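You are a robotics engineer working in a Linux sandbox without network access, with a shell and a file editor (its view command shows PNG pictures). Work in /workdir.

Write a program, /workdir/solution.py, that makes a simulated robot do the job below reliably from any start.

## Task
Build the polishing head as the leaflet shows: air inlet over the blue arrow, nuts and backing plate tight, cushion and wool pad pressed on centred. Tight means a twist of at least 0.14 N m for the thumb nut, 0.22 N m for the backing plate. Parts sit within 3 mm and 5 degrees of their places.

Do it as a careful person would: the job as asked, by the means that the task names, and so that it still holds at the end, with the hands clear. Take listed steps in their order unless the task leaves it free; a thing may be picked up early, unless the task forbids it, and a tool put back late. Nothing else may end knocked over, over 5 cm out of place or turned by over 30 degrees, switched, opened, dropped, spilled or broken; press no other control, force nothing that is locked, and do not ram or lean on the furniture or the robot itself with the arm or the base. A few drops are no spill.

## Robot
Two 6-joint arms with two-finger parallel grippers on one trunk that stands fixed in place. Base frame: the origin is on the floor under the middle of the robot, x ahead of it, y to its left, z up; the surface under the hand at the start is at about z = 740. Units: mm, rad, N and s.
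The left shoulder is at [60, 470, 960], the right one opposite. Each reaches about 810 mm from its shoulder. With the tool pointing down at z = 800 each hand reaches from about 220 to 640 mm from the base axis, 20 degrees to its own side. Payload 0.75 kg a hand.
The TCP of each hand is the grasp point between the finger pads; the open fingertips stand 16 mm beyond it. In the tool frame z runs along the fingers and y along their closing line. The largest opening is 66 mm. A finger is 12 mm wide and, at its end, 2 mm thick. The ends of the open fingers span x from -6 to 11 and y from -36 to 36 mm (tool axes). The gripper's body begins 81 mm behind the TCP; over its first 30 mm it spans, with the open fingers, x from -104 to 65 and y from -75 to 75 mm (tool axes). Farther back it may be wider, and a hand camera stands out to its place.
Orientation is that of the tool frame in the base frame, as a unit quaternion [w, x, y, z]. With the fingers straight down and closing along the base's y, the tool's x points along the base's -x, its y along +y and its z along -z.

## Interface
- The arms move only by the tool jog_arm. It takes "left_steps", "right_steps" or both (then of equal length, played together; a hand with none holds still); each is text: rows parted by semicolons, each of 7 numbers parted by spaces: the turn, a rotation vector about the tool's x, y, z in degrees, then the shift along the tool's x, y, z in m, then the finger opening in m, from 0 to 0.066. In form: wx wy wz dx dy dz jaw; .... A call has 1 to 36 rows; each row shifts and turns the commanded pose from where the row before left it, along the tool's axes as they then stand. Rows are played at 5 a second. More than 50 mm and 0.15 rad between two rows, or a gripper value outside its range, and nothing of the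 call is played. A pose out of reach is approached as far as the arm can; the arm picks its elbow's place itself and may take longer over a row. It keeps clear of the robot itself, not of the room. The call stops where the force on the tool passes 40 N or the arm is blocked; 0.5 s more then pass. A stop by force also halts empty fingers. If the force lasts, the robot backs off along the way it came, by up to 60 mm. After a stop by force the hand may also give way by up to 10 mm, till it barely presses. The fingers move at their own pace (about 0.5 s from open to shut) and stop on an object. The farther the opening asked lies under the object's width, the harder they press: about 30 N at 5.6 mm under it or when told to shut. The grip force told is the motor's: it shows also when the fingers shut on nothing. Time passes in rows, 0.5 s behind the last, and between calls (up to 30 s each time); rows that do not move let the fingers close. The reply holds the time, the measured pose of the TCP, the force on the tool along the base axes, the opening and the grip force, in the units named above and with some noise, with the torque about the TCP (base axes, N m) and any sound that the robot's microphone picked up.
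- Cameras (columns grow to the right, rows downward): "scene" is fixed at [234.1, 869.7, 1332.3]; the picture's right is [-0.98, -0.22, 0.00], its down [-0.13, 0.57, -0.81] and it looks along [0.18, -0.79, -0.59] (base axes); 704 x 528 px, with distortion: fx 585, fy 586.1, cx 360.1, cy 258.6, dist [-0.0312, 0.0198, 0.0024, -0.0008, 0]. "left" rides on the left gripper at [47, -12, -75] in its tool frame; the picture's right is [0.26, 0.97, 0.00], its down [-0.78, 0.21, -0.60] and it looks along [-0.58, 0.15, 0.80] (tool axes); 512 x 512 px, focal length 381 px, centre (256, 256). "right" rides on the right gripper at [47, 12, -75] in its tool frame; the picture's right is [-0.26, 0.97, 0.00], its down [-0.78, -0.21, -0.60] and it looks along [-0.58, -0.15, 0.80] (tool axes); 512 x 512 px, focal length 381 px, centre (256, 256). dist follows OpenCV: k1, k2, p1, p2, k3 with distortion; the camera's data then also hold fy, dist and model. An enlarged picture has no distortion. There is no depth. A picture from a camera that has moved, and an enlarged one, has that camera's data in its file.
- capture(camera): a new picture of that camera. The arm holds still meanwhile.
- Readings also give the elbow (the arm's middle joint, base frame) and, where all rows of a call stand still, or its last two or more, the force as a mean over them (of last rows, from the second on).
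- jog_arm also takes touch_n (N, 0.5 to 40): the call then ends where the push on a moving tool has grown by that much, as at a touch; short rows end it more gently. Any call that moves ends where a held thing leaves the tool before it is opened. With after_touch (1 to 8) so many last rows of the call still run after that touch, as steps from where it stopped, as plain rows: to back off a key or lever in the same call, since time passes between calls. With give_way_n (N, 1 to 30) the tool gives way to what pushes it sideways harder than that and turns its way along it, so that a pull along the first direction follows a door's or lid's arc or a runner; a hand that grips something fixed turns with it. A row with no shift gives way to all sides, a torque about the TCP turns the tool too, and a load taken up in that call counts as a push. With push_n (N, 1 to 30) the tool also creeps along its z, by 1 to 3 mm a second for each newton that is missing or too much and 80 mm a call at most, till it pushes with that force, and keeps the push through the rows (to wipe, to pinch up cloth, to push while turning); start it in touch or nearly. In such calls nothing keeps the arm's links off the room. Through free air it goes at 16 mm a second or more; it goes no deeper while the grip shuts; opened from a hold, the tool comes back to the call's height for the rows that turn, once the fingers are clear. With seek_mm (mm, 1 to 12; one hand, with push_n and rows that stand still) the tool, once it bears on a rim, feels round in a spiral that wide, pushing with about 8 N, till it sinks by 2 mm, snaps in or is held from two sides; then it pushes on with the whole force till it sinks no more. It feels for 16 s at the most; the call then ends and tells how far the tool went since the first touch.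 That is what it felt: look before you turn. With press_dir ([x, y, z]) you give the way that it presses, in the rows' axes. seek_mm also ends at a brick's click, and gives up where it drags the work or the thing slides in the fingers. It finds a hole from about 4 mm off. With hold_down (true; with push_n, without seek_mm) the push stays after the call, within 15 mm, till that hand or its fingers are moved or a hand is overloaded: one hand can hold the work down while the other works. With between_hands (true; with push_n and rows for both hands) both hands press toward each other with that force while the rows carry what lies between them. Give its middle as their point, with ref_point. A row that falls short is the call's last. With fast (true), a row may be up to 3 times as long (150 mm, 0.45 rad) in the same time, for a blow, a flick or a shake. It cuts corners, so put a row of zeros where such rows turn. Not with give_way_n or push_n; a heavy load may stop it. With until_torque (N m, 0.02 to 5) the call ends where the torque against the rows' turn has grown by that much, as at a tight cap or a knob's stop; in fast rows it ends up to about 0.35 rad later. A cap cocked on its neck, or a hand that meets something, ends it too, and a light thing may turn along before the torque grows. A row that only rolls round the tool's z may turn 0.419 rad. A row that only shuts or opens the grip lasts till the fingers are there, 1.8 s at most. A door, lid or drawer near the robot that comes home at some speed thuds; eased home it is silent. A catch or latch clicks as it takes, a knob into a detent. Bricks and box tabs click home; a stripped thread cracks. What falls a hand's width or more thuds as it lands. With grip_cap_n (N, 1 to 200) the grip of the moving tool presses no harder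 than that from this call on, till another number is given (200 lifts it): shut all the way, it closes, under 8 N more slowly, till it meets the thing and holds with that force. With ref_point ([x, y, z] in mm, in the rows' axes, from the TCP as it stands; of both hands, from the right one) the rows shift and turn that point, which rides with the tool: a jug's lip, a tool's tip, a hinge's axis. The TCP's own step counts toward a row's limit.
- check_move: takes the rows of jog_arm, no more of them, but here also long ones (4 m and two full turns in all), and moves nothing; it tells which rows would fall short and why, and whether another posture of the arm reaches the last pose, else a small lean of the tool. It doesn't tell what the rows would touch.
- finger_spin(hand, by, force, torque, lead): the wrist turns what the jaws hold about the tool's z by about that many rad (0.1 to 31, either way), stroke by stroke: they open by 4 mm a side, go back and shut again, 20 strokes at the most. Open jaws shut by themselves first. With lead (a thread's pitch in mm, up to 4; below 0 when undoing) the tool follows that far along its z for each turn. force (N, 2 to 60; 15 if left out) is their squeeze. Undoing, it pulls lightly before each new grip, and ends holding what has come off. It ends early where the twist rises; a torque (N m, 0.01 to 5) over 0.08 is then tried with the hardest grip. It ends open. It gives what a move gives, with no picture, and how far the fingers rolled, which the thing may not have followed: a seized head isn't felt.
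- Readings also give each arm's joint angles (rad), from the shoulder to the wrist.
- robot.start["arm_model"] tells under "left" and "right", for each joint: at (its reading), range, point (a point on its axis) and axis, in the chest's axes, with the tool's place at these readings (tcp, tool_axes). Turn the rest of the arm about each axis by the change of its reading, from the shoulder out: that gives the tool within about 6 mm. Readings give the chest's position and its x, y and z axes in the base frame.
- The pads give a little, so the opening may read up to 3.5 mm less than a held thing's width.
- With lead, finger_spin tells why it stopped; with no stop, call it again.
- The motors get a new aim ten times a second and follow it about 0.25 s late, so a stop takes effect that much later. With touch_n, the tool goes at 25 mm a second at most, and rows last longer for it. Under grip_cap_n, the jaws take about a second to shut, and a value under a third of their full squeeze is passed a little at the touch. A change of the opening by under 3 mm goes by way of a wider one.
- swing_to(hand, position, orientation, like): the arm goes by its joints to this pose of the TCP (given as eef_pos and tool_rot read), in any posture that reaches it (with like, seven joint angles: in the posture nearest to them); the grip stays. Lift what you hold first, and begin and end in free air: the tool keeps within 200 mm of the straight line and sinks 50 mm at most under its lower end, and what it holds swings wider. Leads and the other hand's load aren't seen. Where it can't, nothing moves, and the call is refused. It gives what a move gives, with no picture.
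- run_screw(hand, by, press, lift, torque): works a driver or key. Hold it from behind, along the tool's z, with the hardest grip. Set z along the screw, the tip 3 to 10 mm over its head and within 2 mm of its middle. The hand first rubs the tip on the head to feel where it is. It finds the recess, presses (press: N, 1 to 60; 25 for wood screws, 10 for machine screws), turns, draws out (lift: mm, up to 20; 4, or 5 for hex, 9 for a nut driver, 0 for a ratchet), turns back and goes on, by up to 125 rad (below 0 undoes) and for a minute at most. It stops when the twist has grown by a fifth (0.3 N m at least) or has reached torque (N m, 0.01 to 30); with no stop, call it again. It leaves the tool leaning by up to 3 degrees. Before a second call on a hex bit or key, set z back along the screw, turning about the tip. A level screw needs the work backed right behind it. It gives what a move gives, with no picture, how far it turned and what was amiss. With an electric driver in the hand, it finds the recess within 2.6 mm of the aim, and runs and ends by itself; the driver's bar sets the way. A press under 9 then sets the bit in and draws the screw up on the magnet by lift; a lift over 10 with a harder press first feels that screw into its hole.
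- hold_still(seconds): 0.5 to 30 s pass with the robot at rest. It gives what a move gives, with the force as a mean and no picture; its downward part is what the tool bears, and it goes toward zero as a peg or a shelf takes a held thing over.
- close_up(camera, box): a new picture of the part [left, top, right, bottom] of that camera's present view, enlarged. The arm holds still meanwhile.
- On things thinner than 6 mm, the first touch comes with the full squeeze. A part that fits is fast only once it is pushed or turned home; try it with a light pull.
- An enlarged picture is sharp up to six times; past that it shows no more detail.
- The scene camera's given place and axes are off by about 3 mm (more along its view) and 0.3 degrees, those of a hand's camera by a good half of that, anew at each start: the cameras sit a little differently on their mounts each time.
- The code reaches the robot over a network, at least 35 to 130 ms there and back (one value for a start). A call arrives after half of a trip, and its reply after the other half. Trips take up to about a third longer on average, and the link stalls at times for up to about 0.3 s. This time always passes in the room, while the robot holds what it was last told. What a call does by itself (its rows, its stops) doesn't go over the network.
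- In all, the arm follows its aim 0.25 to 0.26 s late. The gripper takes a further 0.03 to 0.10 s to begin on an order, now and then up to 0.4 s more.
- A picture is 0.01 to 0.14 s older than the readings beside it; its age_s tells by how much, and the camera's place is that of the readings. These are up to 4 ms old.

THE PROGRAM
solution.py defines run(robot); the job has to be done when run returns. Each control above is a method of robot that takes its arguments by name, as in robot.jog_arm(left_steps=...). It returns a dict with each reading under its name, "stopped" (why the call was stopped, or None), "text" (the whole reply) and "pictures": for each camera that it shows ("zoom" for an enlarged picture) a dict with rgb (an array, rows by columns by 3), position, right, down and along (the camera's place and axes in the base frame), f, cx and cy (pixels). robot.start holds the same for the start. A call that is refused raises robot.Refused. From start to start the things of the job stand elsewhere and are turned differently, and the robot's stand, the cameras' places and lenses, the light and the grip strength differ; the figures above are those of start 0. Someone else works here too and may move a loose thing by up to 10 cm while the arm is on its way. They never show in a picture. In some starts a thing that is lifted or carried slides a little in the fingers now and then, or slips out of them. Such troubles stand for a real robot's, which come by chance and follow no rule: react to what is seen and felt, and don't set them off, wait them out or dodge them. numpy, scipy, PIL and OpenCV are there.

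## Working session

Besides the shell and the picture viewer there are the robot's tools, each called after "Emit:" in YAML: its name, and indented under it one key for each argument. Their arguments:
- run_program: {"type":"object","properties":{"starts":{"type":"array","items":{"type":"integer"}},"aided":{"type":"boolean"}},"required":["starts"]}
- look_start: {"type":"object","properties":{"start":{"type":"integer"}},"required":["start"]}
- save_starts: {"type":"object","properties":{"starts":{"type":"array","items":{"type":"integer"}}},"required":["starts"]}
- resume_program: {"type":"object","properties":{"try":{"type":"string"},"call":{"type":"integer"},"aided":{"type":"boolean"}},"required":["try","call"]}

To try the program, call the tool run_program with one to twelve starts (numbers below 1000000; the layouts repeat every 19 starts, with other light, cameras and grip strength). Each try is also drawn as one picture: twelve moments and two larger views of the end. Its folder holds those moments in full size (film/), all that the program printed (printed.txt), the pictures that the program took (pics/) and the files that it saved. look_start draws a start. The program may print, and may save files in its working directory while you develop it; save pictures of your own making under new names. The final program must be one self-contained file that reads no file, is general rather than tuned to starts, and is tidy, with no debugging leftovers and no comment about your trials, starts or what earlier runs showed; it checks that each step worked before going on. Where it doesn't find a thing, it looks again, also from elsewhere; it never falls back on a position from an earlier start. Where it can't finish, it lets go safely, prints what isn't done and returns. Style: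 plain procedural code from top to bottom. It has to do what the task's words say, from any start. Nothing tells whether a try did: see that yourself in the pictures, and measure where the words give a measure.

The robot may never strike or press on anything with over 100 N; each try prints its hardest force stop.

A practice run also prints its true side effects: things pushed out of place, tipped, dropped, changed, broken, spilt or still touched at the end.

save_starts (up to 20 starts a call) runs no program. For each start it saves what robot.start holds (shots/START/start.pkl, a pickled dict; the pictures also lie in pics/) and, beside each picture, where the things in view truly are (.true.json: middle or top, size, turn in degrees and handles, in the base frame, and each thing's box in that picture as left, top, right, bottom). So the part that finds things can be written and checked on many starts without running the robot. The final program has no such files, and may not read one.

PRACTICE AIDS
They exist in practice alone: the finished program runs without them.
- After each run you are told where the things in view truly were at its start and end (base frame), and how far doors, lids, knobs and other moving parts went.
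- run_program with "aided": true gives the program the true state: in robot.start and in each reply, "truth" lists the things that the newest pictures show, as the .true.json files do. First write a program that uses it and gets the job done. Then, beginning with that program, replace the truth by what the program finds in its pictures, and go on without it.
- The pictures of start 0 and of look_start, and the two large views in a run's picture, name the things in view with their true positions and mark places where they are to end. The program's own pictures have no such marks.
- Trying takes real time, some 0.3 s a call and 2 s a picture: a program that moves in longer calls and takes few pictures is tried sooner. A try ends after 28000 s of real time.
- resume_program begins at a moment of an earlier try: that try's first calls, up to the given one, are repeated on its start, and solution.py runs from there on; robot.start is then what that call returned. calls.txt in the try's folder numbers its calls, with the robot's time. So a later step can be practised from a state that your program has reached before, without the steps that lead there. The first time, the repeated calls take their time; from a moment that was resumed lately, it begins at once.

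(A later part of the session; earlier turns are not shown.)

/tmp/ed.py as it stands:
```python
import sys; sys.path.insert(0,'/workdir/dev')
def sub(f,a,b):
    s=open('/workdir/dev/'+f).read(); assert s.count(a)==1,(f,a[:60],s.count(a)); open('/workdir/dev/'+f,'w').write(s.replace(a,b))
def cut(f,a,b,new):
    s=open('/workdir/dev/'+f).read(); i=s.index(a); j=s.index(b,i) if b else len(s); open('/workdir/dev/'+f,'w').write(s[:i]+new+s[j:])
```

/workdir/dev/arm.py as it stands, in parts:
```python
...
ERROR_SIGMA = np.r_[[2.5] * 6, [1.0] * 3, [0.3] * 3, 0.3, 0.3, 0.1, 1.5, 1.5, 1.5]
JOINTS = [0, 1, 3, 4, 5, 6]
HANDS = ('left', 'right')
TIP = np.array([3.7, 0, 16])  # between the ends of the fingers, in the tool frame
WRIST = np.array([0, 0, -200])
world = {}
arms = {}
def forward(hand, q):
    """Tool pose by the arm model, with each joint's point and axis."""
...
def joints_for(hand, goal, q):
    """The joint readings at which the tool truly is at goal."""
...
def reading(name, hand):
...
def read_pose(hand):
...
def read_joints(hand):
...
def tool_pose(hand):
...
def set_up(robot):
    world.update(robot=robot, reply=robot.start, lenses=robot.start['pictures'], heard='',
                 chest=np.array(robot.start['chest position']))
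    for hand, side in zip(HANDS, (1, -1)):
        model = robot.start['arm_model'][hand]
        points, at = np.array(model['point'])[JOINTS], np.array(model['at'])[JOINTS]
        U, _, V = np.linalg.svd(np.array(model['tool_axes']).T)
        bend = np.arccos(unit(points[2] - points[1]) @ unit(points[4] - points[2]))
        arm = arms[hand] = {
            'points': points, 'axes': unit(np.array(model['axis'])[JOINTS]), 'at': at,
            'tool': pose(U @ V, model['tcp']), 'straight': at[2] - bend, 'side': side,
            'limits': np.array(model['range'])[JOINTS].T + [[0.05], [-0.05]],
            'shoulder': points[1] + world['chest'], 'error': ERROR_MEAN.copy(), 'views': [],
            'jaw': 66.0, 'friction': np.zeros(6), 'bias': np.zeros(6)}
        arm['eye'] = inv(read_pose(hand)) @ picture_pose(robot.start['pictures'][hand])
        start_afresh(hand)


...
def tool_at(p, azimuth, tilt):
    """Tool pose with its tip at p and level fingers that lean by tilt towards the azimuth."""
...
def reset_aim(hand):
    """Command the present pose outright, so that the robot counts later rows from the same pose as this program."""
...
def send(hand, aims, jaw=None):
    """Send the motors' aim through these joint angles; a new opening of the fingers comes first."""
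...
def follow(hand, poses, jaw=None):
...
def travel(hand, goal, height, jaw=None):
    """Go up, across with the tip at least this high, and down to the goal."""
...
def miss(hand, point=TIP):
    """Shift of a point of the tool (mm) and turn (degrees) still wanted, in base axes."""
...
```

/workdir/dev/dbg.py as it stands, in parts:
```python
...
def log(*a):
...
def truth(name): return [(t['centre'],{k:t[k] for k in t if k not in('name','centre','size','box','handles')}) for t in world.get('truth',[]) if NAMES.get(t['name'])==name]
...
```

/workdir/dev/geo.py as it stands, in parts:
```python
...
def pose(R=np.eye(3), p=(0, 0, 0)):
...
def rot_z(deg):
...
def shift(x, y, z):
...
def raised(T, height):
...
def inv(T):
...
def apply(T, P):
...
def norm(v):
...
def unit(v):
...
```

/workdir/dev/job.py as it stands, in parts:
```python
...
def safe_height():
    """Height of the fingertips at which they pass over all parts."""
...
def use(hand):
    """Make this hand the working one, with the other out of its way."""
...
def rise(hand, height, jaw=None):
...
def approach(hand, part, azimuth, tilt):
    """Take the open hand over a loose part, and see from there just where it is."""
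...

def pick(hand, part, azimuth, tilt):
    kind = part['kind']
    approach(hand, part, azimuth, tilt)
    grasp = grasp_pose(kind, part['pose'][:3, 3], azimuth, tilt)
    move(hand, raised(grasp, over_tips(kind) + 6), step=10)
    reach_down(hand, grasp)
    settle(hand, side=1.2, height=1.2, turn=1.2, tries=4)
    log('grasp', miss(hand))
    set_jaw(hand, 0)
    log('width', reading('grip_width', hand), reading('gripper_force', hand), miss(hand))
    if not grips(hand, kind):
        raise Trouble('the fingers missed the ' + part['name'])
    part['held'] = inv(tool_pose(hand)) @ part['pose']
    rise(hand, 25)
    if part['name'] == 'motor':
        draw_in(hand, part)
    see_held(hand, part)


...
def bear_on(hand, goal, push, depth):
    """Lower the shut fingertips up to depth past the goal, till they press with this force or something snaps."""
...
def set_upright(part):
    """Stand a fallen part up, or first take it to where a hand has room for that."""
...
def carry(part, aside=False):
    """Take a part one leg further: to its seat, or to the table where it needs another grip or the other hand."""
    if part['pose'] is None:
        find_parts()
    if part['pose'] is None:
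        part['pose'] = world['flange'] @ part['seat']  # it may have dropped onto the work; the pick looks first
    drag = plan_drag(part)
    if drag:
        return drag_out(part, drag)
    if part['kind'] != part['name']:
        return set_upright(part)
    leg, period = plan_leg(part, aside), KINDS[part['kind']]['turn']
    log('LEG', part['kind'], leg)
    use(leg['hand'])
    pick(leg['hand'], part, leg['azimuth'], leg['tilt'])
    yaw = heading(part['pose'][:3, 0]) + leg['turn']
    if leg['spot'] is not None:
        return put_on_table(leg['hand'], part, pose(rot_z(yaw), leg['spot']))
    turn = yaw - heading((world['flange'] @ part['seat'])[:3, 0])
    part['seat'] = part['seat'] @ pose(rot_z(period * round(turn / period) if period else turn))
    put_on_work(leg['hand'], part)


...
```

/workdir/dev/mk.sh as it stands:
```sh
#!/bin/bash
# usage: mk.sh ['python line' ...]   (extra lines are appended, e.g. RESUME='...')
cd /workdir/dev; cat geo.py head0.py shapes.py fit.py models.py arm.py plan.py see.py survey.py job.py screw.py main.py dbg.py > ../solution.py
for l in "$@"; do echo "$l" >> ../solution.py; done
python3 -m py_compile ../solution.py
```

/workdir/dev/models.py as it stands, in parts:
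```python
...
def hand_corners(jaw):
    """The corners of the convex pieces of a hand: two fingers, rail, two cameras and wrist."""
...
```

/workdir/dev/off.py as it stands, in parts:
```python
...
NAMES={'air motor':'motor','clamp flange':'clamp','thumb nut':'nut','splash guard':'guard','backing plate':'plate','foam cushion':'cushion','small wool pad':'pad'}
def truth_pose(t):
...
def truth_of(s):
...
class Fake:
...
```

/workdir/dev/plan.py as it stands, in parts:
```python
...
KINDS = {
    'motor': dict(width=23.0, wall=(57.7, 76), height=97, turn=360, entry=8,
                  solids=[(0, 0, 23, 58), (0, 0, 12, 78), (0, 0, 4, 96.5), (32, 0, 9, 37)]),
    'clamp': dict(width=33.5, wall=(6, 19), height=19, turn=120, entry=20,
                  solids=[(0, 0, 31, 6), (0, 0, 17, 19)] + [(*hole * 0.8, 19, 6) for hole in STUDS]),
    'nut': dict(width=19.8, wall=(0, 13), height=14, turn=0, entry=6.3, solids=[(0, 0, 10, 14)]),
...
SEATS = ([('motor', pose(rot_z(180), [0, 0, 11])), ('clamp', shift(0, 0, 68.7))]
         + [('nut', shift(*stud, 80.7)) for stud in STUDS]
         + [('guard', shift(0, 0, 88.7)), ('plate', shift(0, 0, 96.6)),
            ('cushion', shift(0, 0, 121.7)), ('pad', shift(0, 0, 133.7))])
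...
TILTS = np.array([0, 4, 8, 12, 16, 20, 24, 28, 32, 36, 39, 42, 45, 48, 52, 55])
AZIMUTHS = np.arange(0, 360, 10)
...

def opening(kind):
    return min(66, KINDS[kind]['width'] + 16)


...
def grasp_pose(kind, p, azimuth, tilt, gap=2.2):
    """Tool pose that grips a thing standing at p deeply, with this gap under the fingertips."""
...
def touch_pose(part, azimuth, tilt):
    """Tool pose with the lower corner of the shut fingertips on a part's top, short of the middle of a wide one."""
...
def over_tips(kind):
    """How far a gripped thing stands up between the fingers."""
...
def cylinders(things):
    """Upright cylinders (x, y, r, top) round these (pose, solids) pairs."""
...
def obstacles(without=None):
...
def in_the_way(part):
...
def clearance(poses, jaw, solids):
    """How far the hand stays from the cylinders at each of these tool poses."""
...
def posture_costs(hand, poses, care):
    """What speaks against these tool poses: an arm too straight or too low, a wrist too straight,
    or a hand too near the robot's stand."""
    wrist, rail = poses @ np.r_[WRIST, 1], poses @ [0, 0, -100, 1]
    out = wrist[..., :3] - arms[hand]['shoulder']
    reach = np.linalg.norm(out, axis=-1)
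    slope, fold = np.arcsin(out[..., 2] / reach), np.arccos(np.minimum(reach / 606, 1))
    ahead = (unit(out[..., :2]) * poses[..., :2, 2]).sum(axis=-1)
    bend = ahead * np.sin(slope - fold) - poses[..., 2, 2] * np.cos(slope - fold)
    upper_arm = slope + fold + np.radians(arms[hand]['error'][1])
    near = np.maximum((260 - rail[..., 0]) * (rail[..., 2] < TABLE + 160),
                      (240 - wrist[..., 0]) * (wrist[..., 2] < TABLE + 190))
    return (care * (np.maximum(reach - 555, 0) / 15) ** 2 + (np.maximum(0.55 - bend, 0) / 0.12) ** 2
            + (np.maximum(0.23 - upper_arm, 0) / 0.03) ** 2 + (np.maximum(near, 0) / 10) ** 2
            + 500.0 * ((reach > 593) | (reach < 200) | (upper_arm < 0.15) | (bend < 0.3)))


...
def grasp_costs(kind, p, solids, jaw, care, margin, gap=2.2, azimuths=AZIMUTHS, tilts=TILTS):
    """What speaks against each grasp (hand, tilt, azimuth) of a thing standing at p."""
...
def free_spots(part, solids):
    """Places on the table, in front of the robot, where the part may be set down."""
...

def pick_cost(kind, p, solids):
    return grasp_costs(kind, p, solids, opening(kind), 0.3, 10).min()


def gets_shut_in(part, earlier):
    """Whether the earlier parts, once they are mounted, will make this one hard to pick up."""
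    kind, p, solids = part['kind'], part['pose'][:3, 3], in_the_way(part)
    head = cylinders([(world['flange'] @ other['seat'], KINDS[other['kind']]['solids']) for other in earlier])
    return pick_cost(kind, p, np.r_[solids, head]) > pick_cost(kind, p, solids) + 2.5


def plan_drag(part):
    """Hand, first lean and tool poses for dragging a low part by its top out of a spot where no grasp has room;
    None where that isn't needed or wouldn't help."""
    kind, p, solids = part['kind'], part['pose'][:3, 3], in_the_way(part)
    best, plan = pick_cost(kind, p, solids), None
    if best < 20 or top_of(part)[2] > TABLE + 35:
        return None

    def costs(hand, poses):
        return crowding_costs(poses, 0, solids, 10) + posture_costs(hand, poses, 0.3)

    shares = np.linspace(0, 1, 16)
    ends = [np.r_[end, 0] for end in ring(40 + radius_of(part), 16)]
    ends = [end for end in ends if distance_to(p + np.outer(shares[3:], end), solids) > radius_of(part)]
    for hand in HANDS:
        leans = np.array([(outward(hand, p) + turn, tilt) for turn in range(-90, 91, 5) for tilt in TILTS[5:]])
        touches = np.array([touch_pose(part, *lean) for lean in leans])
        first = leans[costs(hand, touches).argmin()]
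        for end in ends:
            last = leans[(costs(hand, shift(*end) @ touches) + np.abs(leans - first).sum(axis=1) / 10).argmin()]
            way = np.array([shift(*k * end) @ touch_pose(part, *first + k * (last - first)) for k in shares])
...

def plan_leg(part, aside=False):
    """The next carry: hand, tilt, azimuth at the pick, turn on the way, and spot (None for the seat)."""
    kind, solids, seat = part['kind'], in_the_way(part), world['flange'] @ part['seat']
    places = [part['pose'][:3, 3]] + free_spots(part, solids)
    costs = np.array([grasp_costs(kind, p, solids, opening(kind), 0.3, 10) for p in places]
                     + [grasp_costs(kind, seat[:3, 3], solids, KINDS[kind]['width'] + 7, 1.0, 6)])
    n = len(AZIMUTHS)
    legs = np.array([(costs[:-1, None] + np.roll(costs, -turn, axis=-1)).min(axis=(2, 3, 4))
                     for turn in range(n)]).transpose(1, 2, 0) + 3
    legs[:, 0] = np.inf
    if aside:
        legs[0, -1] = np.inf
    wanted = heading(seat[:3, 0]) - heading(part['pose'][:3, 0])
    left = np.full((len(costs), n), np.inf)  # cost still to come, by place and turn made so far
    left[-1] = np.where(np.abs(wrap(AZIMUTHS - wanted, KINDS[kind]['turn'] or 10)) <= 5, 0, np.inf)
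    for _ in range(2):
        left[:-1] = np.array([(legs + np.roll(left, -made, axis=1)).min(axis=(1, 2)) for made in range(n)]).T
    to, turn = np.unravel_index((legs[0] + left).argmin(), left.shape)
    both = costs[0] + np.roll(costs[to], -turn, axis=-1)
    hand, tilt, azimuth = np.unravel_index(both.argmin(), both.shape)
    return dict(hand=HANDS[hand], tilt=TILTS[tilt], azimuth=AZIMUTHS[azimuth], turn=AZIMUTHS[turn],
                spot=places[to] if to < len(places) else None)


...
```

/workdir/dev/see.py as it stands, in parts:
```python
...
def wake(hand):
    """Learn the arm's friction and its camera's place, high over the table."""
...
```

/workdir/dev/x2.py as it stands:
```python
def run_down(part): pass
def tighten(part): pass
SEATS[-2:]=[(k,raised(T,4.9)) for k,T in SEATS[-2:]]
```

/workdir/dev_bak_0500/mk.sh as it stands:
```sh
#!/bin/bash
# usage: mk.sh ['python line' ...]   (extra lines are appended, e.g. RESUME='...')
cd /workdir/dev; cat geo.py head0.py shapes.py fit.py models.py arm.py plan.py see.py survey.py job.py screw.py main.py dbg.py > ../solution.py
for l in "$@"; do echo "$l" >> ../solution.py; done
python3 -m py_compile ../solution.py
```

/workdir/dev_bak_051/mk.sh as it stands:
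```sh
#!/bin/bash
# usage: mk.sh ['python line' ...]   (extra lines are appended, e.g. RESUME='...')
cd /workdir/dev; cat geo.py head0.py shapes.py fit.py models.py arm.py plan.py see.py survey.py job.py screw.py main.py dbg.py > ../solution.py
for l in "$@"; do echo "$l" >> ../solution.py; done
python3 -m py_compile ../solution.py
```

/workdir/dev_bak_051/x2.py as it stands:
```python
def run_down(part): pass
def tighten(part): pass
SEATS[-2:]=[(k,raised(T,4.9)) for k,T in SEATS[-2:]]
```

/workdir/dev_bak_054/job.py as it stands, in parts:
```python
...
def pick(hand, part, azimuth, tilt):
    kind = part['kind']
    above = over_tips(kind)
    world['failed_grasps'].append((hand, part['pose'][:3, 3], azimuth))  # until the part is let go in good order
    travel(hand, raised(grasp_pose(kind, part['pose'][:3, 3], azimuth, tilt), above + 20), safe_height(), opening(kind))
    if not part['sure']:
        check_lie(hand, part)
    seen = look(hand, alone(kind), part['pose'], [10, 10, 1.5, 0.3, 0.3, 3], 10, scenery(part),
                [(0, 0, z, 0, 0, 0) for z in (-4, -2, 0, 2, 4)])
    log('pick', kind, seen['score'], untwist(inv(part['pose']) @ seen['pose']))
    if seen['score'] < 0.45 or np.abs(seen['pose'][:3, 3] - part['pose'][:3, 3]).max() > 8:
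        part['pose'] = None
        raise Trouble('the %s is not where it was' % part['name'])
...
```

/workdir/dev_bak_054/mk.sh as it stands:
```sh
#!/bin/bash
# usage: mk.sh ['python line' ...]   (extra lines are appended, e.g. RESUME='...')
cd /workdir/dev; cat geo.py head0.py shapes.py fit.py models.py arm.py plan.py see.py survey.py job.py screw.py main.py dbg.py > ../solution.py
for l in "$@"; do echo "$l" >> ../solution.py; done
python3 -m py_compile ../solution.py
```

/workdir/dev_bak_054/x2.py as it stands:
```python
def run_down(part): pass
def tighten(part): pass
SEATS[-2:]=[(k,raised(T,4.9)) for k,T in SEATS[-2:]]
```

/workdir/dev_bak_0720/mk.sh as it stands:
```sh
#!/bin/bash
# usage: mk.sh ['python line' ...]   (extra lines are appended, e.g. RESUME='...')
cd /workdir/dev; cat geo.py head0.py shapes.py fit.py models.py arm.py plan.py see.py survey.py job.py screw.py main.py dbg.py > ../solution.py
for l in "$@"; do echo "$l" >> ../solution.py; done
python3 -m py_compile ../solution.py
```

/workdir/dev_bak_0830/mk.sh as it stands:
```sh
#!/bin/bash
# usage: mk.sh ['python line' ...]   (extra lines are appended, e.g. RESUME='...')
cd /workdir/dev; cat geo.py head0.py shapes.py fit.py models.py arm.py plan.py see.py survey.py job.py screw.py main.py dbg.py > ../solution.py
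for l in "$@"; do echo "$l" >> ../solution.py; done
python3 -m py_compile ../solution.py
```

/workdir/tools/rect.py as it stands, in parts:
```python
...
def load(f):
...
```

View /tmp/m.png

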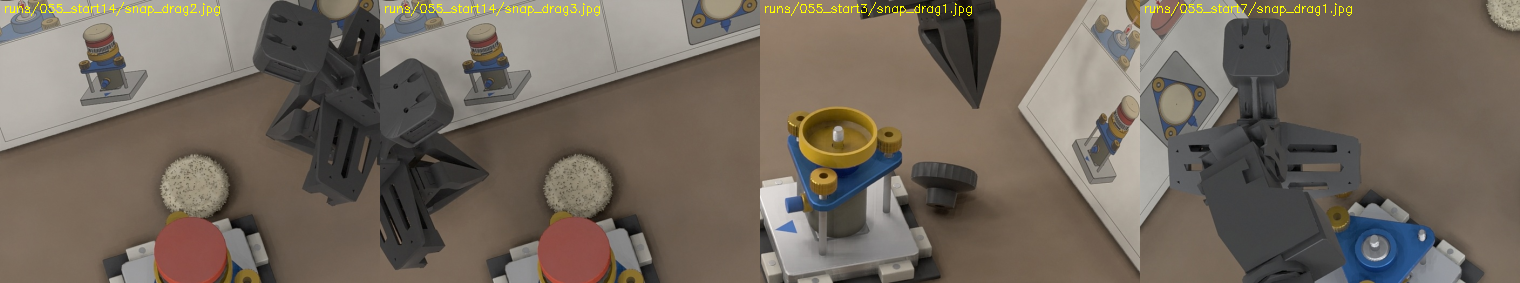

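```bash
cd /workdir; grep "STEP [12] " runs/055_start14/log.txt runs/055_start4/log.txt; grep -E "DRAG|TROUBLE|LEG|RIGHT" runs/055_start7/log.txt | grep -v DRAGGED | cut -c1-130 | tail -12;  awk '/DRAG plate/{n++} n>=1' runs/055_start3/log.txt | grep -E "LEG|RIGHT|DRAG\?|identify \('plate|identify plate" | cut -c1-170 | head -8
cat > dev/x8.py <<'E'
EXTRA={}
_call2=call
def call(name,**a):
    if name=='jog_arm': a.update(EXTRA)
    return _call2(name,**a)
def drag_out(part,plan):
    hand,way=plan['hand'],plan['way']; use(hand)
    approach(hand,part,*plan['lean'])
    goal=touch_pose(part,*plan['lean']); log('DRAG',part['kind'],part['pose'][:3,3],hand,plan['lean'])
    world['heard'],part['pose']='',None
    bear_on(hand,goal,3,3)
    way=arms[hand]['goal']@inv(way[0])@way
    for k in range(4):
        EXTRA.update(push_n=PUSH,press_dir=(-read_pose(hand)[2,:3]).tolist())
        follow(hand,way[[0]*6] if k==0 else way[5*k-4:5*k+1]); EXTRA.clear()
        call('capture',camera='scene')
        log('   drag',apply(tool_pose(hand),[9,0,16]),miss(hand),reading('force',hand),truth(part['name'])[:1])
    rise(hand,40); reset_aim(hand)
    raise SystemExit
PUSH=8
E
```

```text
runs/055_start14/log.txt:779 STEP 2 press on the cushion calls 598 cpu 42
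runs/055_start14/log.txt:884 STEP 1 press on the pad calls 672 cpu 47
runs/055_start4/log.txt:644 STEP 2 press on the cushion calls 542 cpu 38
runs/055_start4/log.txt:691 STEP 1 press on the pad calls 583 cpu 41
1909 TROUBLE the nut does not lie as it seemed to
1914 DRAG? nut [597.23  65.67 740.95] 92.95 14.5
1925 DRAG nut [597.03  65.72 737.55] left [-66.98  32.  ]
1975 RIGHT ('nut', 180) {'hand': 'left', 'tilt': np.int64(32), 'azimuth': np.float64(321.25517795396985), 'spot': array([ 380.  , 
2022 RIGHT ('nut', 180) {'hand': 'right', 'spot': None, 'yaw': np.float64(-28.744822046030148), 'cost': np.float64(3.2448680641981
2132 RIGHT ('nut', 90) {'hand': 'right', 'spot': None, 'yaw': np.float64(-28.682752871204087), 'cost': np.float64(3.36783580895905
2233 LEG nut {'hand': 'left', 'tilt': np.int64(28), 'azimuth': np.int64(290), 'turn': np.int64(50), 'spot': None}
2287 LEG guard {'hand': 'left', 'tilt': np.int64(4), 'azimuth': np.int64(350), 'turn': np.int64(310), 'spot': None}
2338 LEG plate {'hand': 'left', 'tilt': np.int64(16), 'azimuth': np.int64(300), 'turn': np.int64(20), 'spot': None}
2387 LEG cushion {'hand': 'left', 'tilt': np.int64(8), 'azimuth': np.int64(300), 'turn': np.int64(20), 'spot': None}
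2431 LEG pad {'hand': 'right', 'tilt': np.int64(8), 'azimuth': np.int64(30), 'turn': np.int64(30), 'spot': array([320.  ,   0.  , 
2481 LEG pad {'hand': 'left', 'tilt': np.int64(8), 'azimuth': np.int64(300), 'turn': np.int64(20), 'spot': None}
806 identify plate [582.61 140.34 741.32] 0.16 -8.16 dz 0.42
808 identify ('plate', 51) [582.61 140.34 741.32] 0.61 -115.62 dz 0.05
810 identify ('plate', 90) [582.61 140.34 741.32] 0.48 -137.97 dz -0.48
812 identify ('plate', 180) [582.61 140.34 741.32] 0.12 1.89 dz -0.1
814 RIGHT ('plate', 51) {'hand': 'left', 'tilt': np.int64(4), 'azimuth': np.float64(64.38430663119904), 'spot': array([380.  , 240.  , 741.32]), 'yaw': np.float64(-115.61
827 identify plate [582.2  140.55 741.32] 0.17 -0.92 dz 0.1
828 identify ('plate', 51) [582.2  140.55 741.32] 0.58 -116.2 dz -1.18
830 identify ('plate', 90) [582.2  140.55 741.32] 0.27 -118.55 dz -3.39
```

```bash
cd /workdir/dev; ./mk.sh "$(cat x2.py)" "$(cat x8.py)" "RESUME='/workdir/runs/055_start14/ck_01.pkl'"; echo ok
```

```text
ok
```

Emit:
resume_program:
  try: "055_start14"
  call: 672
  aided: true

```text
start 14: the program ran to its end; ended at 962 s after 51 calls; force stops 0; side effects: none; picture: runs/056_start14/film.png
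truly, at the start (base frame, mm): air motor middle [355.0, 127.0, 788.0], turned 169.0 degrees; clamp flange middle [427.0, 315.0, 749.0], turned -34.0 degrees; splash guard middle [593.0, 197.0, 748.0], turned 115.0 degrees; thumb nut middle [380.0, -31.0, 747.0], turned -80.0 degrees; thumb nut middle [570.0, -93.0, 747.0], turned 14.0 degrees; thumb nut middle [573.0, -39.0, 747.0], turned 148.0 degrees; backing plate middle [551.0, -184.0, 755.0], turned 60.0 degrees; foam cushion middle [448.0, -328.0, 746.0], turned 177.0 degrees; small wool pad middle [612.0, -284.0, 749.0], turned 167.0 degrees; mounting flange middle [490.0, 70.0, 786.0], turned -90.0 degrees
truly, at the end (base frame, mm): air motor middle [481.0, 70.0, 799.0], turned -90.0 degrees; clamp flange middle [499.0, 71.0, 818.0], turned -90.0 degrees; splash guard middle [490.0, 71.0, 837.0], turned 86.0 degrees; thumb nut middle [470.0, 35.0, 828.0], turned -50.0 degrees; thumb nut middle [469.0, 105.0, 828.0], turned 41.0 degrees; thumb nut middle [530.0, 70.0, 828.0], turned 111.0 degrees; backing plate middle [489.0, 71.0, 852.0], turned 110.0 degrees; foam cushion middle [489.0, 71.0, 873.0], turned -122.0 degrees; small wool pad middle [588.0, 52.0, 749.0], turned 121.0 degrees; mounting flange middle [490.0, 70.0, 786.0], turned -90.0 degrees; leaflet middle [773.0, -17.0, 873.0], turned -89.0 degrees; steel parts dish middle [805.0, -410.0, 761.0], turned -90.0 degrees
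Setback: the pad is not where it was
```

```bash
cd /workdir; grep -E "DRAG|  drag |TROUBLE|STOPPED|SOUND" runs/056_start14/log.txt | cut -c1-260; tail -3 runs/056_start14/log.txt | cut -c1-200
```

```text
884 DRAG? pad [600.22  51.27 741.51] 72.71 2.72
894 TROUBLE the pad is not where it was
930 DRAG? pad [589.68  40.91 741.51] 102.58 8.26
939 DRAG pad [588.8   42.21 740.11] right [58.98 48.  ]
953    drag [586.8   37.52 758.02] [-2.83 -3.31 -2.06 -1.04  0.74  0.29] [-4.2, -3.5, 7.4] [([590.0, 41.0, 749.0], {'yaw': 116.0, 'tilt': 0, 'foot_top_z': [740.0, 758.0]})]
955    drag [598.63  18.38 757.96] [-5.79 -5.39 -2.06 -1.55  1.9   0.4 ] [6.5, 4.6, 8.0] [([590.0, 41.0, 751.0], {'yaw': 116.0, 'tilt': 5, 'foot_top_z': [739.0, 762.0]})]
957    drag [600.8    0.47 740.36] [ 0.83 -8.79 15.58 -1.13  1.22 -0.27] [-0.9, 1.7, 5.9] [([588.0, 52.0, 749.0], {'yaw': 121.0, 'tilt': 0, 'foot_top_z': [740.0, 758.0]})]
958    drag [599.7   -2.49 740.3 ] [ 10.85 -27.07  15.57  -2.06   1.8   -1.81] [-5.1, 2.1, 7.0] [([588.0, 52.0, 749.0], {'yaw': 121.0, 'tilt': 0, 'foot_top_z': [740.0, 758.0]})]
955    drag [598.63  18.38 757.96] [-5.79 -5.39 -2.06 -1.55  1.9   0.4 ] [6.5, 4.6, 8.0] [([590.0, 41.0, 751.0], {'yaw': 116.0, 'tilt': 5, 'foot_top_z': [739.0, 762.0]})]
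957    drag [600.8    0.47 740.36] [ 0.83 -8.79 15.58 -1.13  1.22 -0.27] [-0.9, 1.7, 5.9] [([588.0, 52.0, 749.0], {'yaw': 121.0, 'tilt': 0, 'foot_top_z': [740.0, 758.0]})]
958    drag [599.7   -2.49 740.3 ] [ 10.85 -27.07  15.57  -2.06   1.8   -1.81] [-5.1, 2.1, 7.0] [([588.0, 52.0, 749.0], {'yaw': 121.0, 'tilt': 0, 'foot_top_z': [740.0, 758.0]})]
```

```bash
cd /workdir; cat > /tmp/zone5.py <<'E'
exec(open('/workdir/dev/off.py').read())
import sys
set_up(Fake(14)); world.update(failed_grasps=[],furniture=np.zeros((0,4)),working='left')
AZ=np.arange(-130,131,3); TL=np.arange(16,60,2)
def ok(hand,poses,most):
    out=(poses@np.r_[WRIST,1])[...,:3]-arms[hand]['shoulder']; reach=np.linalg.norm(out,axis=-1)
    slope,fold=np.arcsin(out[...,2]/reach),np.arccos(np.minimum(reach/606,1))
    ahead=(unit(out[...,:2])*poses[...,:2,2]).sum(-1); bend=ahead*np.sin(slope-fold)-poses[...,2,2]*np.cos(slope-fold)
    return (reach<most)&(slope+fold>UP_MIN)&(bend>0.3),reach,slope+fold,bend
def best(kind,p,sol,most,depth,short):
    low,high=KINDS[kind]['wall']
    base=np.array([tool_at([-short,0,high-depth],0,t)@shift(-5.2,0,0) for t in TL])
    poses=shift(*p)@np.array([pose(rot_z(a)) for a in AZ])@base[:,None]
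    good=ok('left',poses,most)[0]|ok('right',poses,most)[0]
    if not good.any(): return -99
    return clearance(poses[good],min(66,KINDS[kind]['width']+9),sol).max()
for v in map(int,sys.argv[1:]):
  most,UP_MIN,depth,short=[(593,.15,5,0),(600,.15,5,0),(600,.05,5,0),(603,.0,5,0)][v]
  for fy,k in ((70,4),(70,8)):
    F=shift(490,fy,740); kind=SEATS[k][0]
    parts=[dict(kind=n,name=n,seat=s,pose=F@s,seated=True) for n,s in SEATS[:k]]
    world.update(flange=F,parts=parts); sol=obstacles()
    print('room:',most,UP_MIN,kind); ys=range(-10,111,10); print('     '+''.join('%4d'%y for y in ys))
    for x in (570,585,600,615,630):
        print('%4d '%x+''.join('%4s'%('#' if max(abs(x-490),abs(y-fy))<65+KINDS[kind]['width']/2 else '%d'%min(99,best(kind,np.array([x,y,740.]),sol,most,depth,short))) for y in ys))
E
OMP_NUM_THREADS=1 python3 /tmp/zone5.py 0 2 > /tmp/z0.txt 2>&1 & OMP_NUM_THREADS=1 python3 /tmp/zone5.py 1 3 > /tmp/z1.txt 2>&1 ; wait; paste /tmp/z0.txt /tmp/z1.txt | expand -t 64; sed -n '/^def clamp_shape/,/^def pad_shape/p' dev/models.py; grep -n "^STUDS\|^STUD_TOP" dev/models.py
```

```text
room: 593 0.15 nut                                              room: 600 0.15 nut
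      -10   0  10  20  30  40  50  60  70  80  90 100 110             -10   0  10  20  30  40  50  60  70  80  90 100 110
 570    4  -1  -2  -2  -2  -3  -5  -4  -3  -1   0   0   0        570    4  -1  -2  -2  -2  -3  -5  -4  -3  -1   0   0   0
 585   14   9   4  -1   0   0   1   3   5   5   6   4   3        585   14   9   4  -1   0   0   1   3   5   5   6   4   3
 600   21  19  10   3   1  -2   5   8   9  11   9   9  14        600   21  19  10   3   1  -2   5   8   9  11   9   9  14
 615   29  22  11   3   0   0  -1   7  10  13  14  19  24        615   29  22  11   3   0   0  -1   7  10  13  14  19  24
 630   29  18   0   1   4   4   3   7  10  16  18  25  29        630   29  18   0   1   4   4   3   7  10  16  18  25  29
room: 593 0.15 pad                                              room: 600 0.15 pad
      -10   0  10  20  30  40  50  60  70  80  90 100 110             -10   0  10  20  30  40  50  60  70  80  90 100 110
 570    #   #   #   #   #   #   #   #   #   #   #   #   #        570    #   #   #   #   #   #   #   #   #   #   #   #   #
 585    0  -2  -2  -3  -3  -5  -7  -6  -4  -3  -2   0  -1        585    0  -2  -2  -3  -3  -5  -6  -6  -4  -3  -2   0  -1
 600    9   4   2   1   0  -4  -3   0   1   4   5   5   6        600    9   4   2   1   0  -3  -3   0   1   4   5   5   7
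 615   18   7   5   3   0   0  -1   4   6   9   8  10  13        615   18   7   5   3   0   0  -1   4   6   9   8  11  13
 630   15   8   0   1   4   4   3   7   8  11  13  15  20        630   15   8   0   1   4   4   3   7   8  11  13  17  21
room: 600 0.05 nut                                              room: 603 0.0 nut
      -10   0  10  20  30  40  50  60  70  80  90 100 110             -10   0  10  20  30  40  50  60  70  80  90 100 110
 570    6  -1  -1  -2  -2  -2  -3  -3  -2  -1   0   0   0        570    6  -1  -1  -1  -2  -2  -3  -3  -1  -1   0   0   0
 585   15   9   6   1   0   2   3   6   5   6   6   4   4        585   15   9   7   1   0   2   4   6   5   6   6   4   5
 600   25  20  16   9   2   4   7  10  10  12  10  12  15        600   26  20  16  11   3   7   7  10  11  12  10  14  15
 615   32  27  22  12   5   3   8   8  12  14  18  22  24        615   34  28  24  18   6   4   9  10  13  16  18  24  24
 630   40  32  23  13   6   5   6  12  14  22  24  28  32        630   41  35  26  19   8   6  10  12  18  22  26  28  34
room: 600 0.05 pad                                              room: 603 0.0 pad
      -10   0  10  20  30  40  50  60  70  80  90 100 110             -10   0  10  20  30  40  50  60  70  80  90 100 110
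 570    #   #   #   #   #   #   #   #   #   #   #   #   #        570    #   #   #   #   #   #   #   #   #   #   #   #   #
 585    2  -1  -2  -2  -3  -4  -5  -5  -4  -3  -2   0  -1        585    2  -1  -2  -2  -3  -4  -5  -5  -4  -3  -2   0  -1
 600   10   6   4   3   1   0   0   0   2   4   5   5   7        600   11   6   4   3   2   1   0   1   2   5   5   5   8
 615   19  15   7   6   5   2   4   6   8  10   8  11  14        615   20  15  10   6   6   3   5   8   8  10   9  11  14
 630   26  20  10   8   6   5   6   7  10  12  15  17  21        630   27  23  13   9   7   6   8  10  12  12  15  20  21
def clamp_shape():
    s = new_shape()
    add_prism(s, rounded(STUDS, 10.15), 0, 6)
    for k in range(3):
        R = rot_z(120 * k)
        corner = pose(R) @ shift(40, 0, 0)
        for z, r in ((0, 10.55), (6, 9.95)):
            add_line(s, R @ [-20 - r, -34.6, z], R @ [-20 - r, 34.6, z], 22)
            add_circle(s, r - 0.15, z, 8, corner, (-60, 60))
        add_circle(s, 3.65, 6, 12, corner)
    add_round(s, 16.75, 6, 18.9, 4)
    add_circle(s, 16.75, 6, 32)
    add_circle(s, 16.45, 18.9, 40)
    add_circle(s, 11.85, 18.9, 32)
    return s


def turned_shape(walls, circles):
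    """A round thing, from walls (r, from z, to z, samples) and circles (r, z, samples)."""
    s = new_shape()
    for wall in walls:
        add_round(s, *wall)
    for circle in circles:
        add_circle(s, *circle)
    return s


def section_shape(section):
    """A round thing, from the corners (r, z) of its section."""
    s = turned_shape([], [(r, z, int(12 + 2 * r)) for r, z in section])
    for (r0, z0), (r1, z1) in zip(section, section[1:]):
        if r0 == r1:
            add_round(s, r0, z0, z1, int((z1 - z0) / 2) + 2)
        elif z0 != z1:
            add_solid(s, [[*c, z] for r, z in ((r0, z0), (r1, z1)) for c in ring(r)])
    return s


def pad_shape():
6:STUDS = ring(40, 3)
```

```bash
cd /workdir; awk '/DRAG\? guard/{n++} n>=1&&n<=2' runs/055_start12/log.txt | grep -E "LEG|reach|pick|TROUBLE" | cut -c1-150; python3 - <<'E'
exec(open('/workdir/dev/off.py').read())
a,w,l,n,c=pickle.load(open('/workdir/runs/055_start12/ck_06.pkl','rb')); arms.update(a); world.update(w)
print(np.round(arms['left']['limits'],2), np.round(arms['left']['error'][:6],1), np.round(arms['right']['error'][:6],1))
part=world['parts'][5]; sol=in_the_way(part); p=np.array([625.6,41.2,740])
c=grasp_costs('guard',p,sol,66,.3,10); h,t,az=np.unravel_index(c.argmin(),c.shape); hand=HANDS[h]
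T=grasp_pose('guard',p,AZIMUTHS[az],TILTS[t]); print(hand,TILTS[t],AZIMUTHS[az],c.min(),clearance(T[None],66,sol),posture_costs(hand,T,.3),np.round(joints_for(hand,T,arms[hand]['want']),2))
for k,s in enumerate(sol):
    r=clearance(T[None],66,s[None])[0]
    if r<8: print(k,np.round(s),round(r,1))
print([np.round(apply(T,c)[:,2].min()-740,1) for c in hand_corners(66)])
E
```

```text
650 LEG guard {'hand': 'left', 'tilt': np.int64(39), 'azimuth': np.int64(310), 'turn': np.int64(50), 'spot': None}
672 pick guard 0.96 [ 1.05  0.02 -2.43  0.16 -0.06  0.  ]
677    reach [-2.21  0.92 -4.54  0.07  0.38  0.3 ] [-9.1, 5.8, 1.6]
678    reach [-2.52  1.5  -8.07  0.43  0.45  0.14] [2.7, -2.9, 0.8]
679    reach [-1.39  0.75 -8.98  0.3   0.24 -0.1 ] [3.5, -1.6, -0.9]
680    reach [ -1.39   0.74 -12.27   0.26   0.26  -0.  ] [0.6, -0.1, 1.0]
680 TROUBLE the fingers landed on something
685 LEG guard {'hand': 'left', 'tilt': np.int64(39), 'azimuth': np.int64(310), 'turn': np.int64(50), 'spot': None}
694 pick guard 0.96 [-0.02  0.23 -0.01  0.03 -0.06 -0.  ]
697    reach [-1.64  1.73 -4.8   0.3   0.52  0.21] [-1.2, 1.6, 1.8]
698    reach [-1.76  1.86 -8.24  0.48  0.52 -0.24] [0.2, 0.1, 0.6]
699    reach [ -1.87   1.86 -11.54   0.46   0.57  -0.09] [2.0, -1.9, 1.2]
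699 TROUBLE the fingers landed on something
[[-3.   -1.77  0.08 -3.   -1.78 -3.  ]
 [ 3.    1.17  3.06  3.    2.15  3.  ]] [ 0.7 -0.8 -0.2 -0.9 -1.   1.4] [-1.4 -1.2 -0.   2.9  0.7 -0.3]
left 39 310 37.57623824899468 [-1.07] 7.385690288299153 [ 0.59  1.22  0.66  0.31  0.64 -0.48]
2 [537.  21.  26. 759.] 4.9
5 [530.  68.   3. 828.] 3.9
14 [522.  68.  19. 815.] -1.1
17 [530.  68.  10. 835.] 5.4
21 [630. 102.  26. 753.] 3.5
[np.float64(2.1), np.float64(2.1), np.float64(64.9), np.float64(31.8), np.float64(121.9), np.float64(73.6)]
```

```bash
cd /workdir/dev; cat > x9.py <<'E'
def run(robot):
    set_up(robot); world.update(parts=[],working='left')
    print(robot.start['arm_model']['left']['range'])
    hand='left'; wake(hand); arm=arms[hand]; arm['limits']=arm['limits']+[[-.2],[.2]]
    q=np.array([0.5,0.6,0.6,0.3,0.9,0.0]); send(hand,[q])
    q=np.array([0.5,1.1,0.45,0.3,0.55,0.0]); send(hand,[q])
    for s in (1.15,1.17,1.18,1.19,1.2,1.21,1.22,1.23,1.25):
        q[1]=s
        try: send(hand,[q.copy()]*2)
        except Trouble as t: print('  trouble',t)
        T=forward(hand,read_joints(hand))[0]; out=apply(T,WRIST)-arm['shoulder']; r=norm(out)
        print(s,np.round(reading('joint angles',hand),3),'ua',round(np.arcsin(out[2]/r)+np.arccos(r/606),3),round(T[2,3]),[l[:110] for l in world['reply']['text'].split('\n') if not l.startswith(('left_','right_','chest','t:'))])
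E
./mk.sh "$(cat x9.py)"
```

```text
(no output)
```

Emit:
run_program:
  starts: [12]
  aided: true

```text
start 12: the program ran to its end; ended at 31 s after 22 calls; force stops 0; side effects: none; picture: runs/057_start12/film.png
truly, at the start (base frame, mm): air motor middle [333.0, 81.0, 788.0], turned -42.0 degrees; clamp flange middle [666.0, 339.0, 749.0], turned -150.0 degrees; splash guard middle [355.0, 404.0, 748.0], turned -145.0 degrees; thumb nut middle [363.0, 5.0, 747.0], turned 129.0 degrees; thumb nut middle [440.0, -97.0, 747.0], turned 71.0 degrees; thumb nut middle [405.0, -178.0, 747.0], turned 74.0 degrees; backing plate middle [504.0, 213.0, 755.0], turned 168.0 degrees; foam cushion middle [629.0, 105.0, 746.0], turned 160.0 degrees; small wool pad middle [562.0, -169.0, 749.0], turned -99.0 degrees; mounting flange middle [490.0, 70.0, 786.0], turned -90.0 degrees
truly, at the end (base frame, mm): air motor middle [333.0, 81.0, 788.0], turned -42.0 degrees; clamp flange middle [666.0, 339.0, 749.0], turned -150.0 degrees; splash guard middle [355.0, 404.0, 748.0], turned -145.0 degrees; thumb nut middle [363.0, 5.0, 747.0], turned 129.0 degrees; thumb nut middle [440.0, -97.0, 747.0], turned 71.0 degrees; thumb nut middle [405.0, -178.0, 747.0], turned 74.0 degrees; backing plate middle [504.0, 213.0, 755.0], turned 168.0 degrees; foam cushion middle [629.0, 105.0, 746.0], turned 160.0 degrees; small wool pad middle [562.0, -169.0, 749.0], turned -99.0 degrees; leaflet middle [810.0, 36.0, 873.0], turned -87.0 degrees; mounting flange middle [490.0, 70.0, 786.0], turned -90.0 degrees; oil can middle [825.0, 530.0, 833.0], turned -80.0 degrees
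[[-3.05433, 3.05433], [-1.81514, 1.22173], [0.0, 0.0], [0.03491, 3.10669], [-3.05433, 3.05433], [-1.8326, 2.19911], [-3.05433, 3.05433]]
1.15 [ 0.5   1.16  0.    0.46  0.3   0.55 -0.  ] ua 0.22 901 ["left joints allow a turn about the tool's z of: [2.967, -2.967]"]
1.17 [0.5  1.18 0.   0.47 0.3  0.55 0.  ] ua 0.203 884 ["left joints allow a turn about the tool's z of: [2.967, -2.967]"]
1.18 [ 0.5   1.19  0.    0.47  0.3   0.55 -0.  ] ua 0.193 879 ["left joints allow a turn about the tool's z of: [2.967, -2.967]"]
1.19 [ 0.5   1.2   0.    0.47  0.3   0.55 -0.  ] ua 0.186 873 ["left joints allow a turn about the tool's z of: [2.967, -2.967]"]
1.2 [0.5  1.21 0.   0.47 0.29 0.55 0.  ] ua 0.175 864 ["left joints allow a turn about the tool's z of: [2.967, -2.967]"]
1.21 [0.5  1.22 0.   0.47 0.3  0.55 0.  ] ua 0.164 857 ["left joints allow a turn about the tool's z of: [2.967, -2.967]"]
1.22 [ 0.5   1.22  0.    0.47  0.3   0.55 -0.01] ua 0.158 851 ["left joints allow a turn about the tool's z of: [2.967, -2.967]"]
1.23 [ 0.5   1.23  0.    0.48  0.31  0.54 -0.02] ua 0.149 840 ["left joints allow a turn about the tool's z of: [2.967, -2.967]"]
1.25 [ 0.5   1.23  0.    0.52  0.31  0.51 -0.01] ua 0.152 828 ["left joints allow a turn about the tool's z of: [0.0, 0.0]"]
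```

```bash
cd /workdir; mkdir -p dev_drag; cp dev/plan.py dev/job.py dev_drag/; cp dev_bak_054/plan.py dev_bak_054/job.py dev/; cd dev; python3 - <<'E'
exec(open('/tmp/ed.py').read())
sub('arm.py',"np.array(model['range'])[JOINTS].T + [[0.05], [-0.05]],","np.array(model['range'])[JOINTS].T + np.outer([1, -1], SPARE_ANGLES),")
sub('arm.py',"JOINTS = [0, 1, 3, 4, 5, 6]\n","JOINTS = [0, 1, 3, 4, 5, 6]\nSPARE_ANGLES = [0.05, 0.01, 0.05, 0.05, 0.05, 0.05]  # kept from the ends of the joints' ranges\n")
sub('plan.py','(upper_arm < 0.15)','(upper_arm < 0.17)')
sub('plan.py','''def opening(kind):
    return min(66, KINDS[kind]['width'] + 16)
''','''def opening(kind, shallow=False):
    return min(66, KINDS[kind]['width'] + (10 if shallow else 16))


def gap_under(kind, shallow):
    """How far over the foot of a thing's wall the fingertips stay."""
    return max(2.2, shallow * (np.ptp(KINDS[kind]['wall']) - 6.5))
''')
cut('plan.py','def gets_shut_in(','def plan_leg(','''def pick_cost(kind, p, solids):
    return grasp_costs(kind, p, solids, opening(kind), 0.3, 10).min()


def gets_shut_in(part, earlier):
    """Whether the earlier parts, once they are mounted, will make this one hard to pick up."""
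    kind, p, solids = part['kind'], part['pose'][:3, 3], in_the_way(part)
    head = cylinders([(world['flange'] @ other['seat'], KINDS[other['kind']]['solids']) for other in earlier])
    return pick_cost(kind, p, np.r_[solids, head]) > pick_cost(kind, p, solids) + 2.5


def plan_tight_leg(part):
    """A carry to the table in a shallow grip, for a part that lies too close to the head for a deep one; else None."""
    kind, p, solids = part['kind'], part['pose'][:3, 3], in_the_way(part)
    deep, spots = pick_cost(kind, p, solids), free_spots(part, solids)
    if deep < 8 or KINDS[kind]['turn'] == 360 or not spots:
        return None
    azimuths, tilts = np.arange(0, 360, 3), np.arange(0, 57, 2)
    grip = opening(kind, True), 0.3, 10, gap_under(kind, True), azimuths
    here = grasp_costs(kind, p, solids, *grip, tilts)
    hand, tilt, azimuth = np.unravel_index(here.argmin(), here.shape)
    there = np.array([grasp_costs(kind, spot, solids, *grip, tilts[[tilt]])[hand, 0] for spot in spots])
    spot, end = np.unravel_index(there.argmin(), there.shape)
    log('TIGHT?', kind, p, deep, here.min(), there.min())
    if here.min() + there.min() + 3 > deep:
        return None
    return dict(hand=HANDS[hand], tilt=tilts[tilt], azimuth=azimuths[azimuth], turn=azimuths[end] - azimuths[azimuth],
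                spot=spots[spot], shallow=True)


''')
sub('plan.py',"spot=places[to] if to < len(places) else None)","spot=places[to] if to < len(places) else None, shallow=False)")
sub('job.py','''def pick(hand, part, azimuth, tilt):
    kind = part['kind']
    above = over_tips(kind)
''','''def pick(hand, part, azimuth, tilt, shallow=False):
    kind = part['kind']
    above = over_tips(kind)
''')
sub('job.py','''    travel(hand, raised(grasp_pose(kind, part['pose'][:3, 3], azimuth, tilt), above + 20), safe_height(), opening(kind))
''','''    travel(hand, raised(grasp_pose(kind, part['pose'][:3, 3], azimuth, tilt), above + 20), safe_height(),
           opening(kind, shallow))
''')
sub('job.py',"grasp = grasp_pose(kind, part['pose'][:3, 3], azimuth, tilt)\n","grasp = grasp_pose(kind, part['pose'][:3, 3], azimuth, tilt, gap_under(kind, shallow))\n")
sub('job.py','''    if part['kind'] != part['name']:
        return set_upright(part)
    leg, period = plan_leg(part, aside), KINDS[part['kind']]['turn']
''','''    leg, period = plan_tight_leg(part), KINDS[part['kind']]['turn']
    if leg is None and part['kind'] != part['name']:
        return set_upright(part)
    leg = leg or plan_leg(part, aside)
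''')
sub('job.py',"pick(leg['hand'], part, leg['azimuth'], leg['tilt'])","pick(leg['hand'], part, leg['azimuth'], leg['tilt'], leg['shallow'])")
E
cat > /tmp/t1.py <<'E'
exec(open('/workdir/dev/off.py').read())
log=lambda *a:None
set_up(Fake(14)); world.update(failed_grasps=[],furniture=np.zeros((0,4)),working='left')
for k,xy in ((4,(610,49)),(4,(575,60)),(4,(600,30)),(5,(595,50)),(5,(625,41)),(6,(595,45)),(8,(600,40)),(4,(640,10))):
    F=shift(490,70,740)
    parts=[dict(kind=n,name=n,seat=s,pose=F@s,seated=True) for n,s in SEATS[:k]]
    n=SEATS[k][0]; part=dict(kind=n,name=n,seat=SEATS[k][1],pose=shift(*xy,740),seated=False)
    world.update(flange=F,parts=parts+[part]); t=time.time(); log=lambda *a:print(n,xy,np.round(a[3:],1),end=' '); r=plan_tight_leg(part); print(r and (r['hand'],int(r['tilt']),int(r['azimuth']),r['spot'][:2]),round(time.time()-t,1))
log=lambda *a:None
for s in range(19):
    tr=truth_of(s); F=[t for t in tr if t['name']=='mounting flange'][0]; world['flange']=shift(*F['centre'][:2],740)
    world['parts']=[dict(kind=NAMES[t['name']],name=NAMES[t['name']],pose=truth_pose(t),seated=False) for t in tr if t['name'] in NAMES]
    c=[(p['kind'],round(pick_cost(p['kind'],p['pose'][:3,3],in_the_way(p)),1)) for p in world['parts']]
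    big=[x for x in c if x[1]>3]
    if big: print(s,big)
E
python3 /tmp/t1.py
```

```text
nut (610, 49) [73.2 44.9  0.5] ('left', 30, 318, array([440., -60.])) 0.9
nut (575, 60) [92.7 45.5  1.8] ('left', 50, 270, array([320.,   0.])) 0.6
nut (600, 30) [103.9  72.    0.6] ('left', 32, 306, array([440., -60.])) 0.6
guard (595, 50) [101.6  75.3   0.4] ('left', 26, 318, array([ 320., -120.])) 0.7
guard (625, 41) [19.   6.2  0.8] ('left', 36, 315, array([ 320., -120.])) 0.6
plate (595, 45) [87.4 72.1  0.4] ('left', 28, 312, array([ 320., -120.])) 0.6
pad (600, 40) [76.3 84.9  0.5] None 0.7
nut (640, 10) [535.1 519.7   2.1] ('left', 54, 306, array([440., 180.])) 0.7
6 [('cushion', np.float64(4.6))]
11 [('nut', np.float64(3.8))]
```

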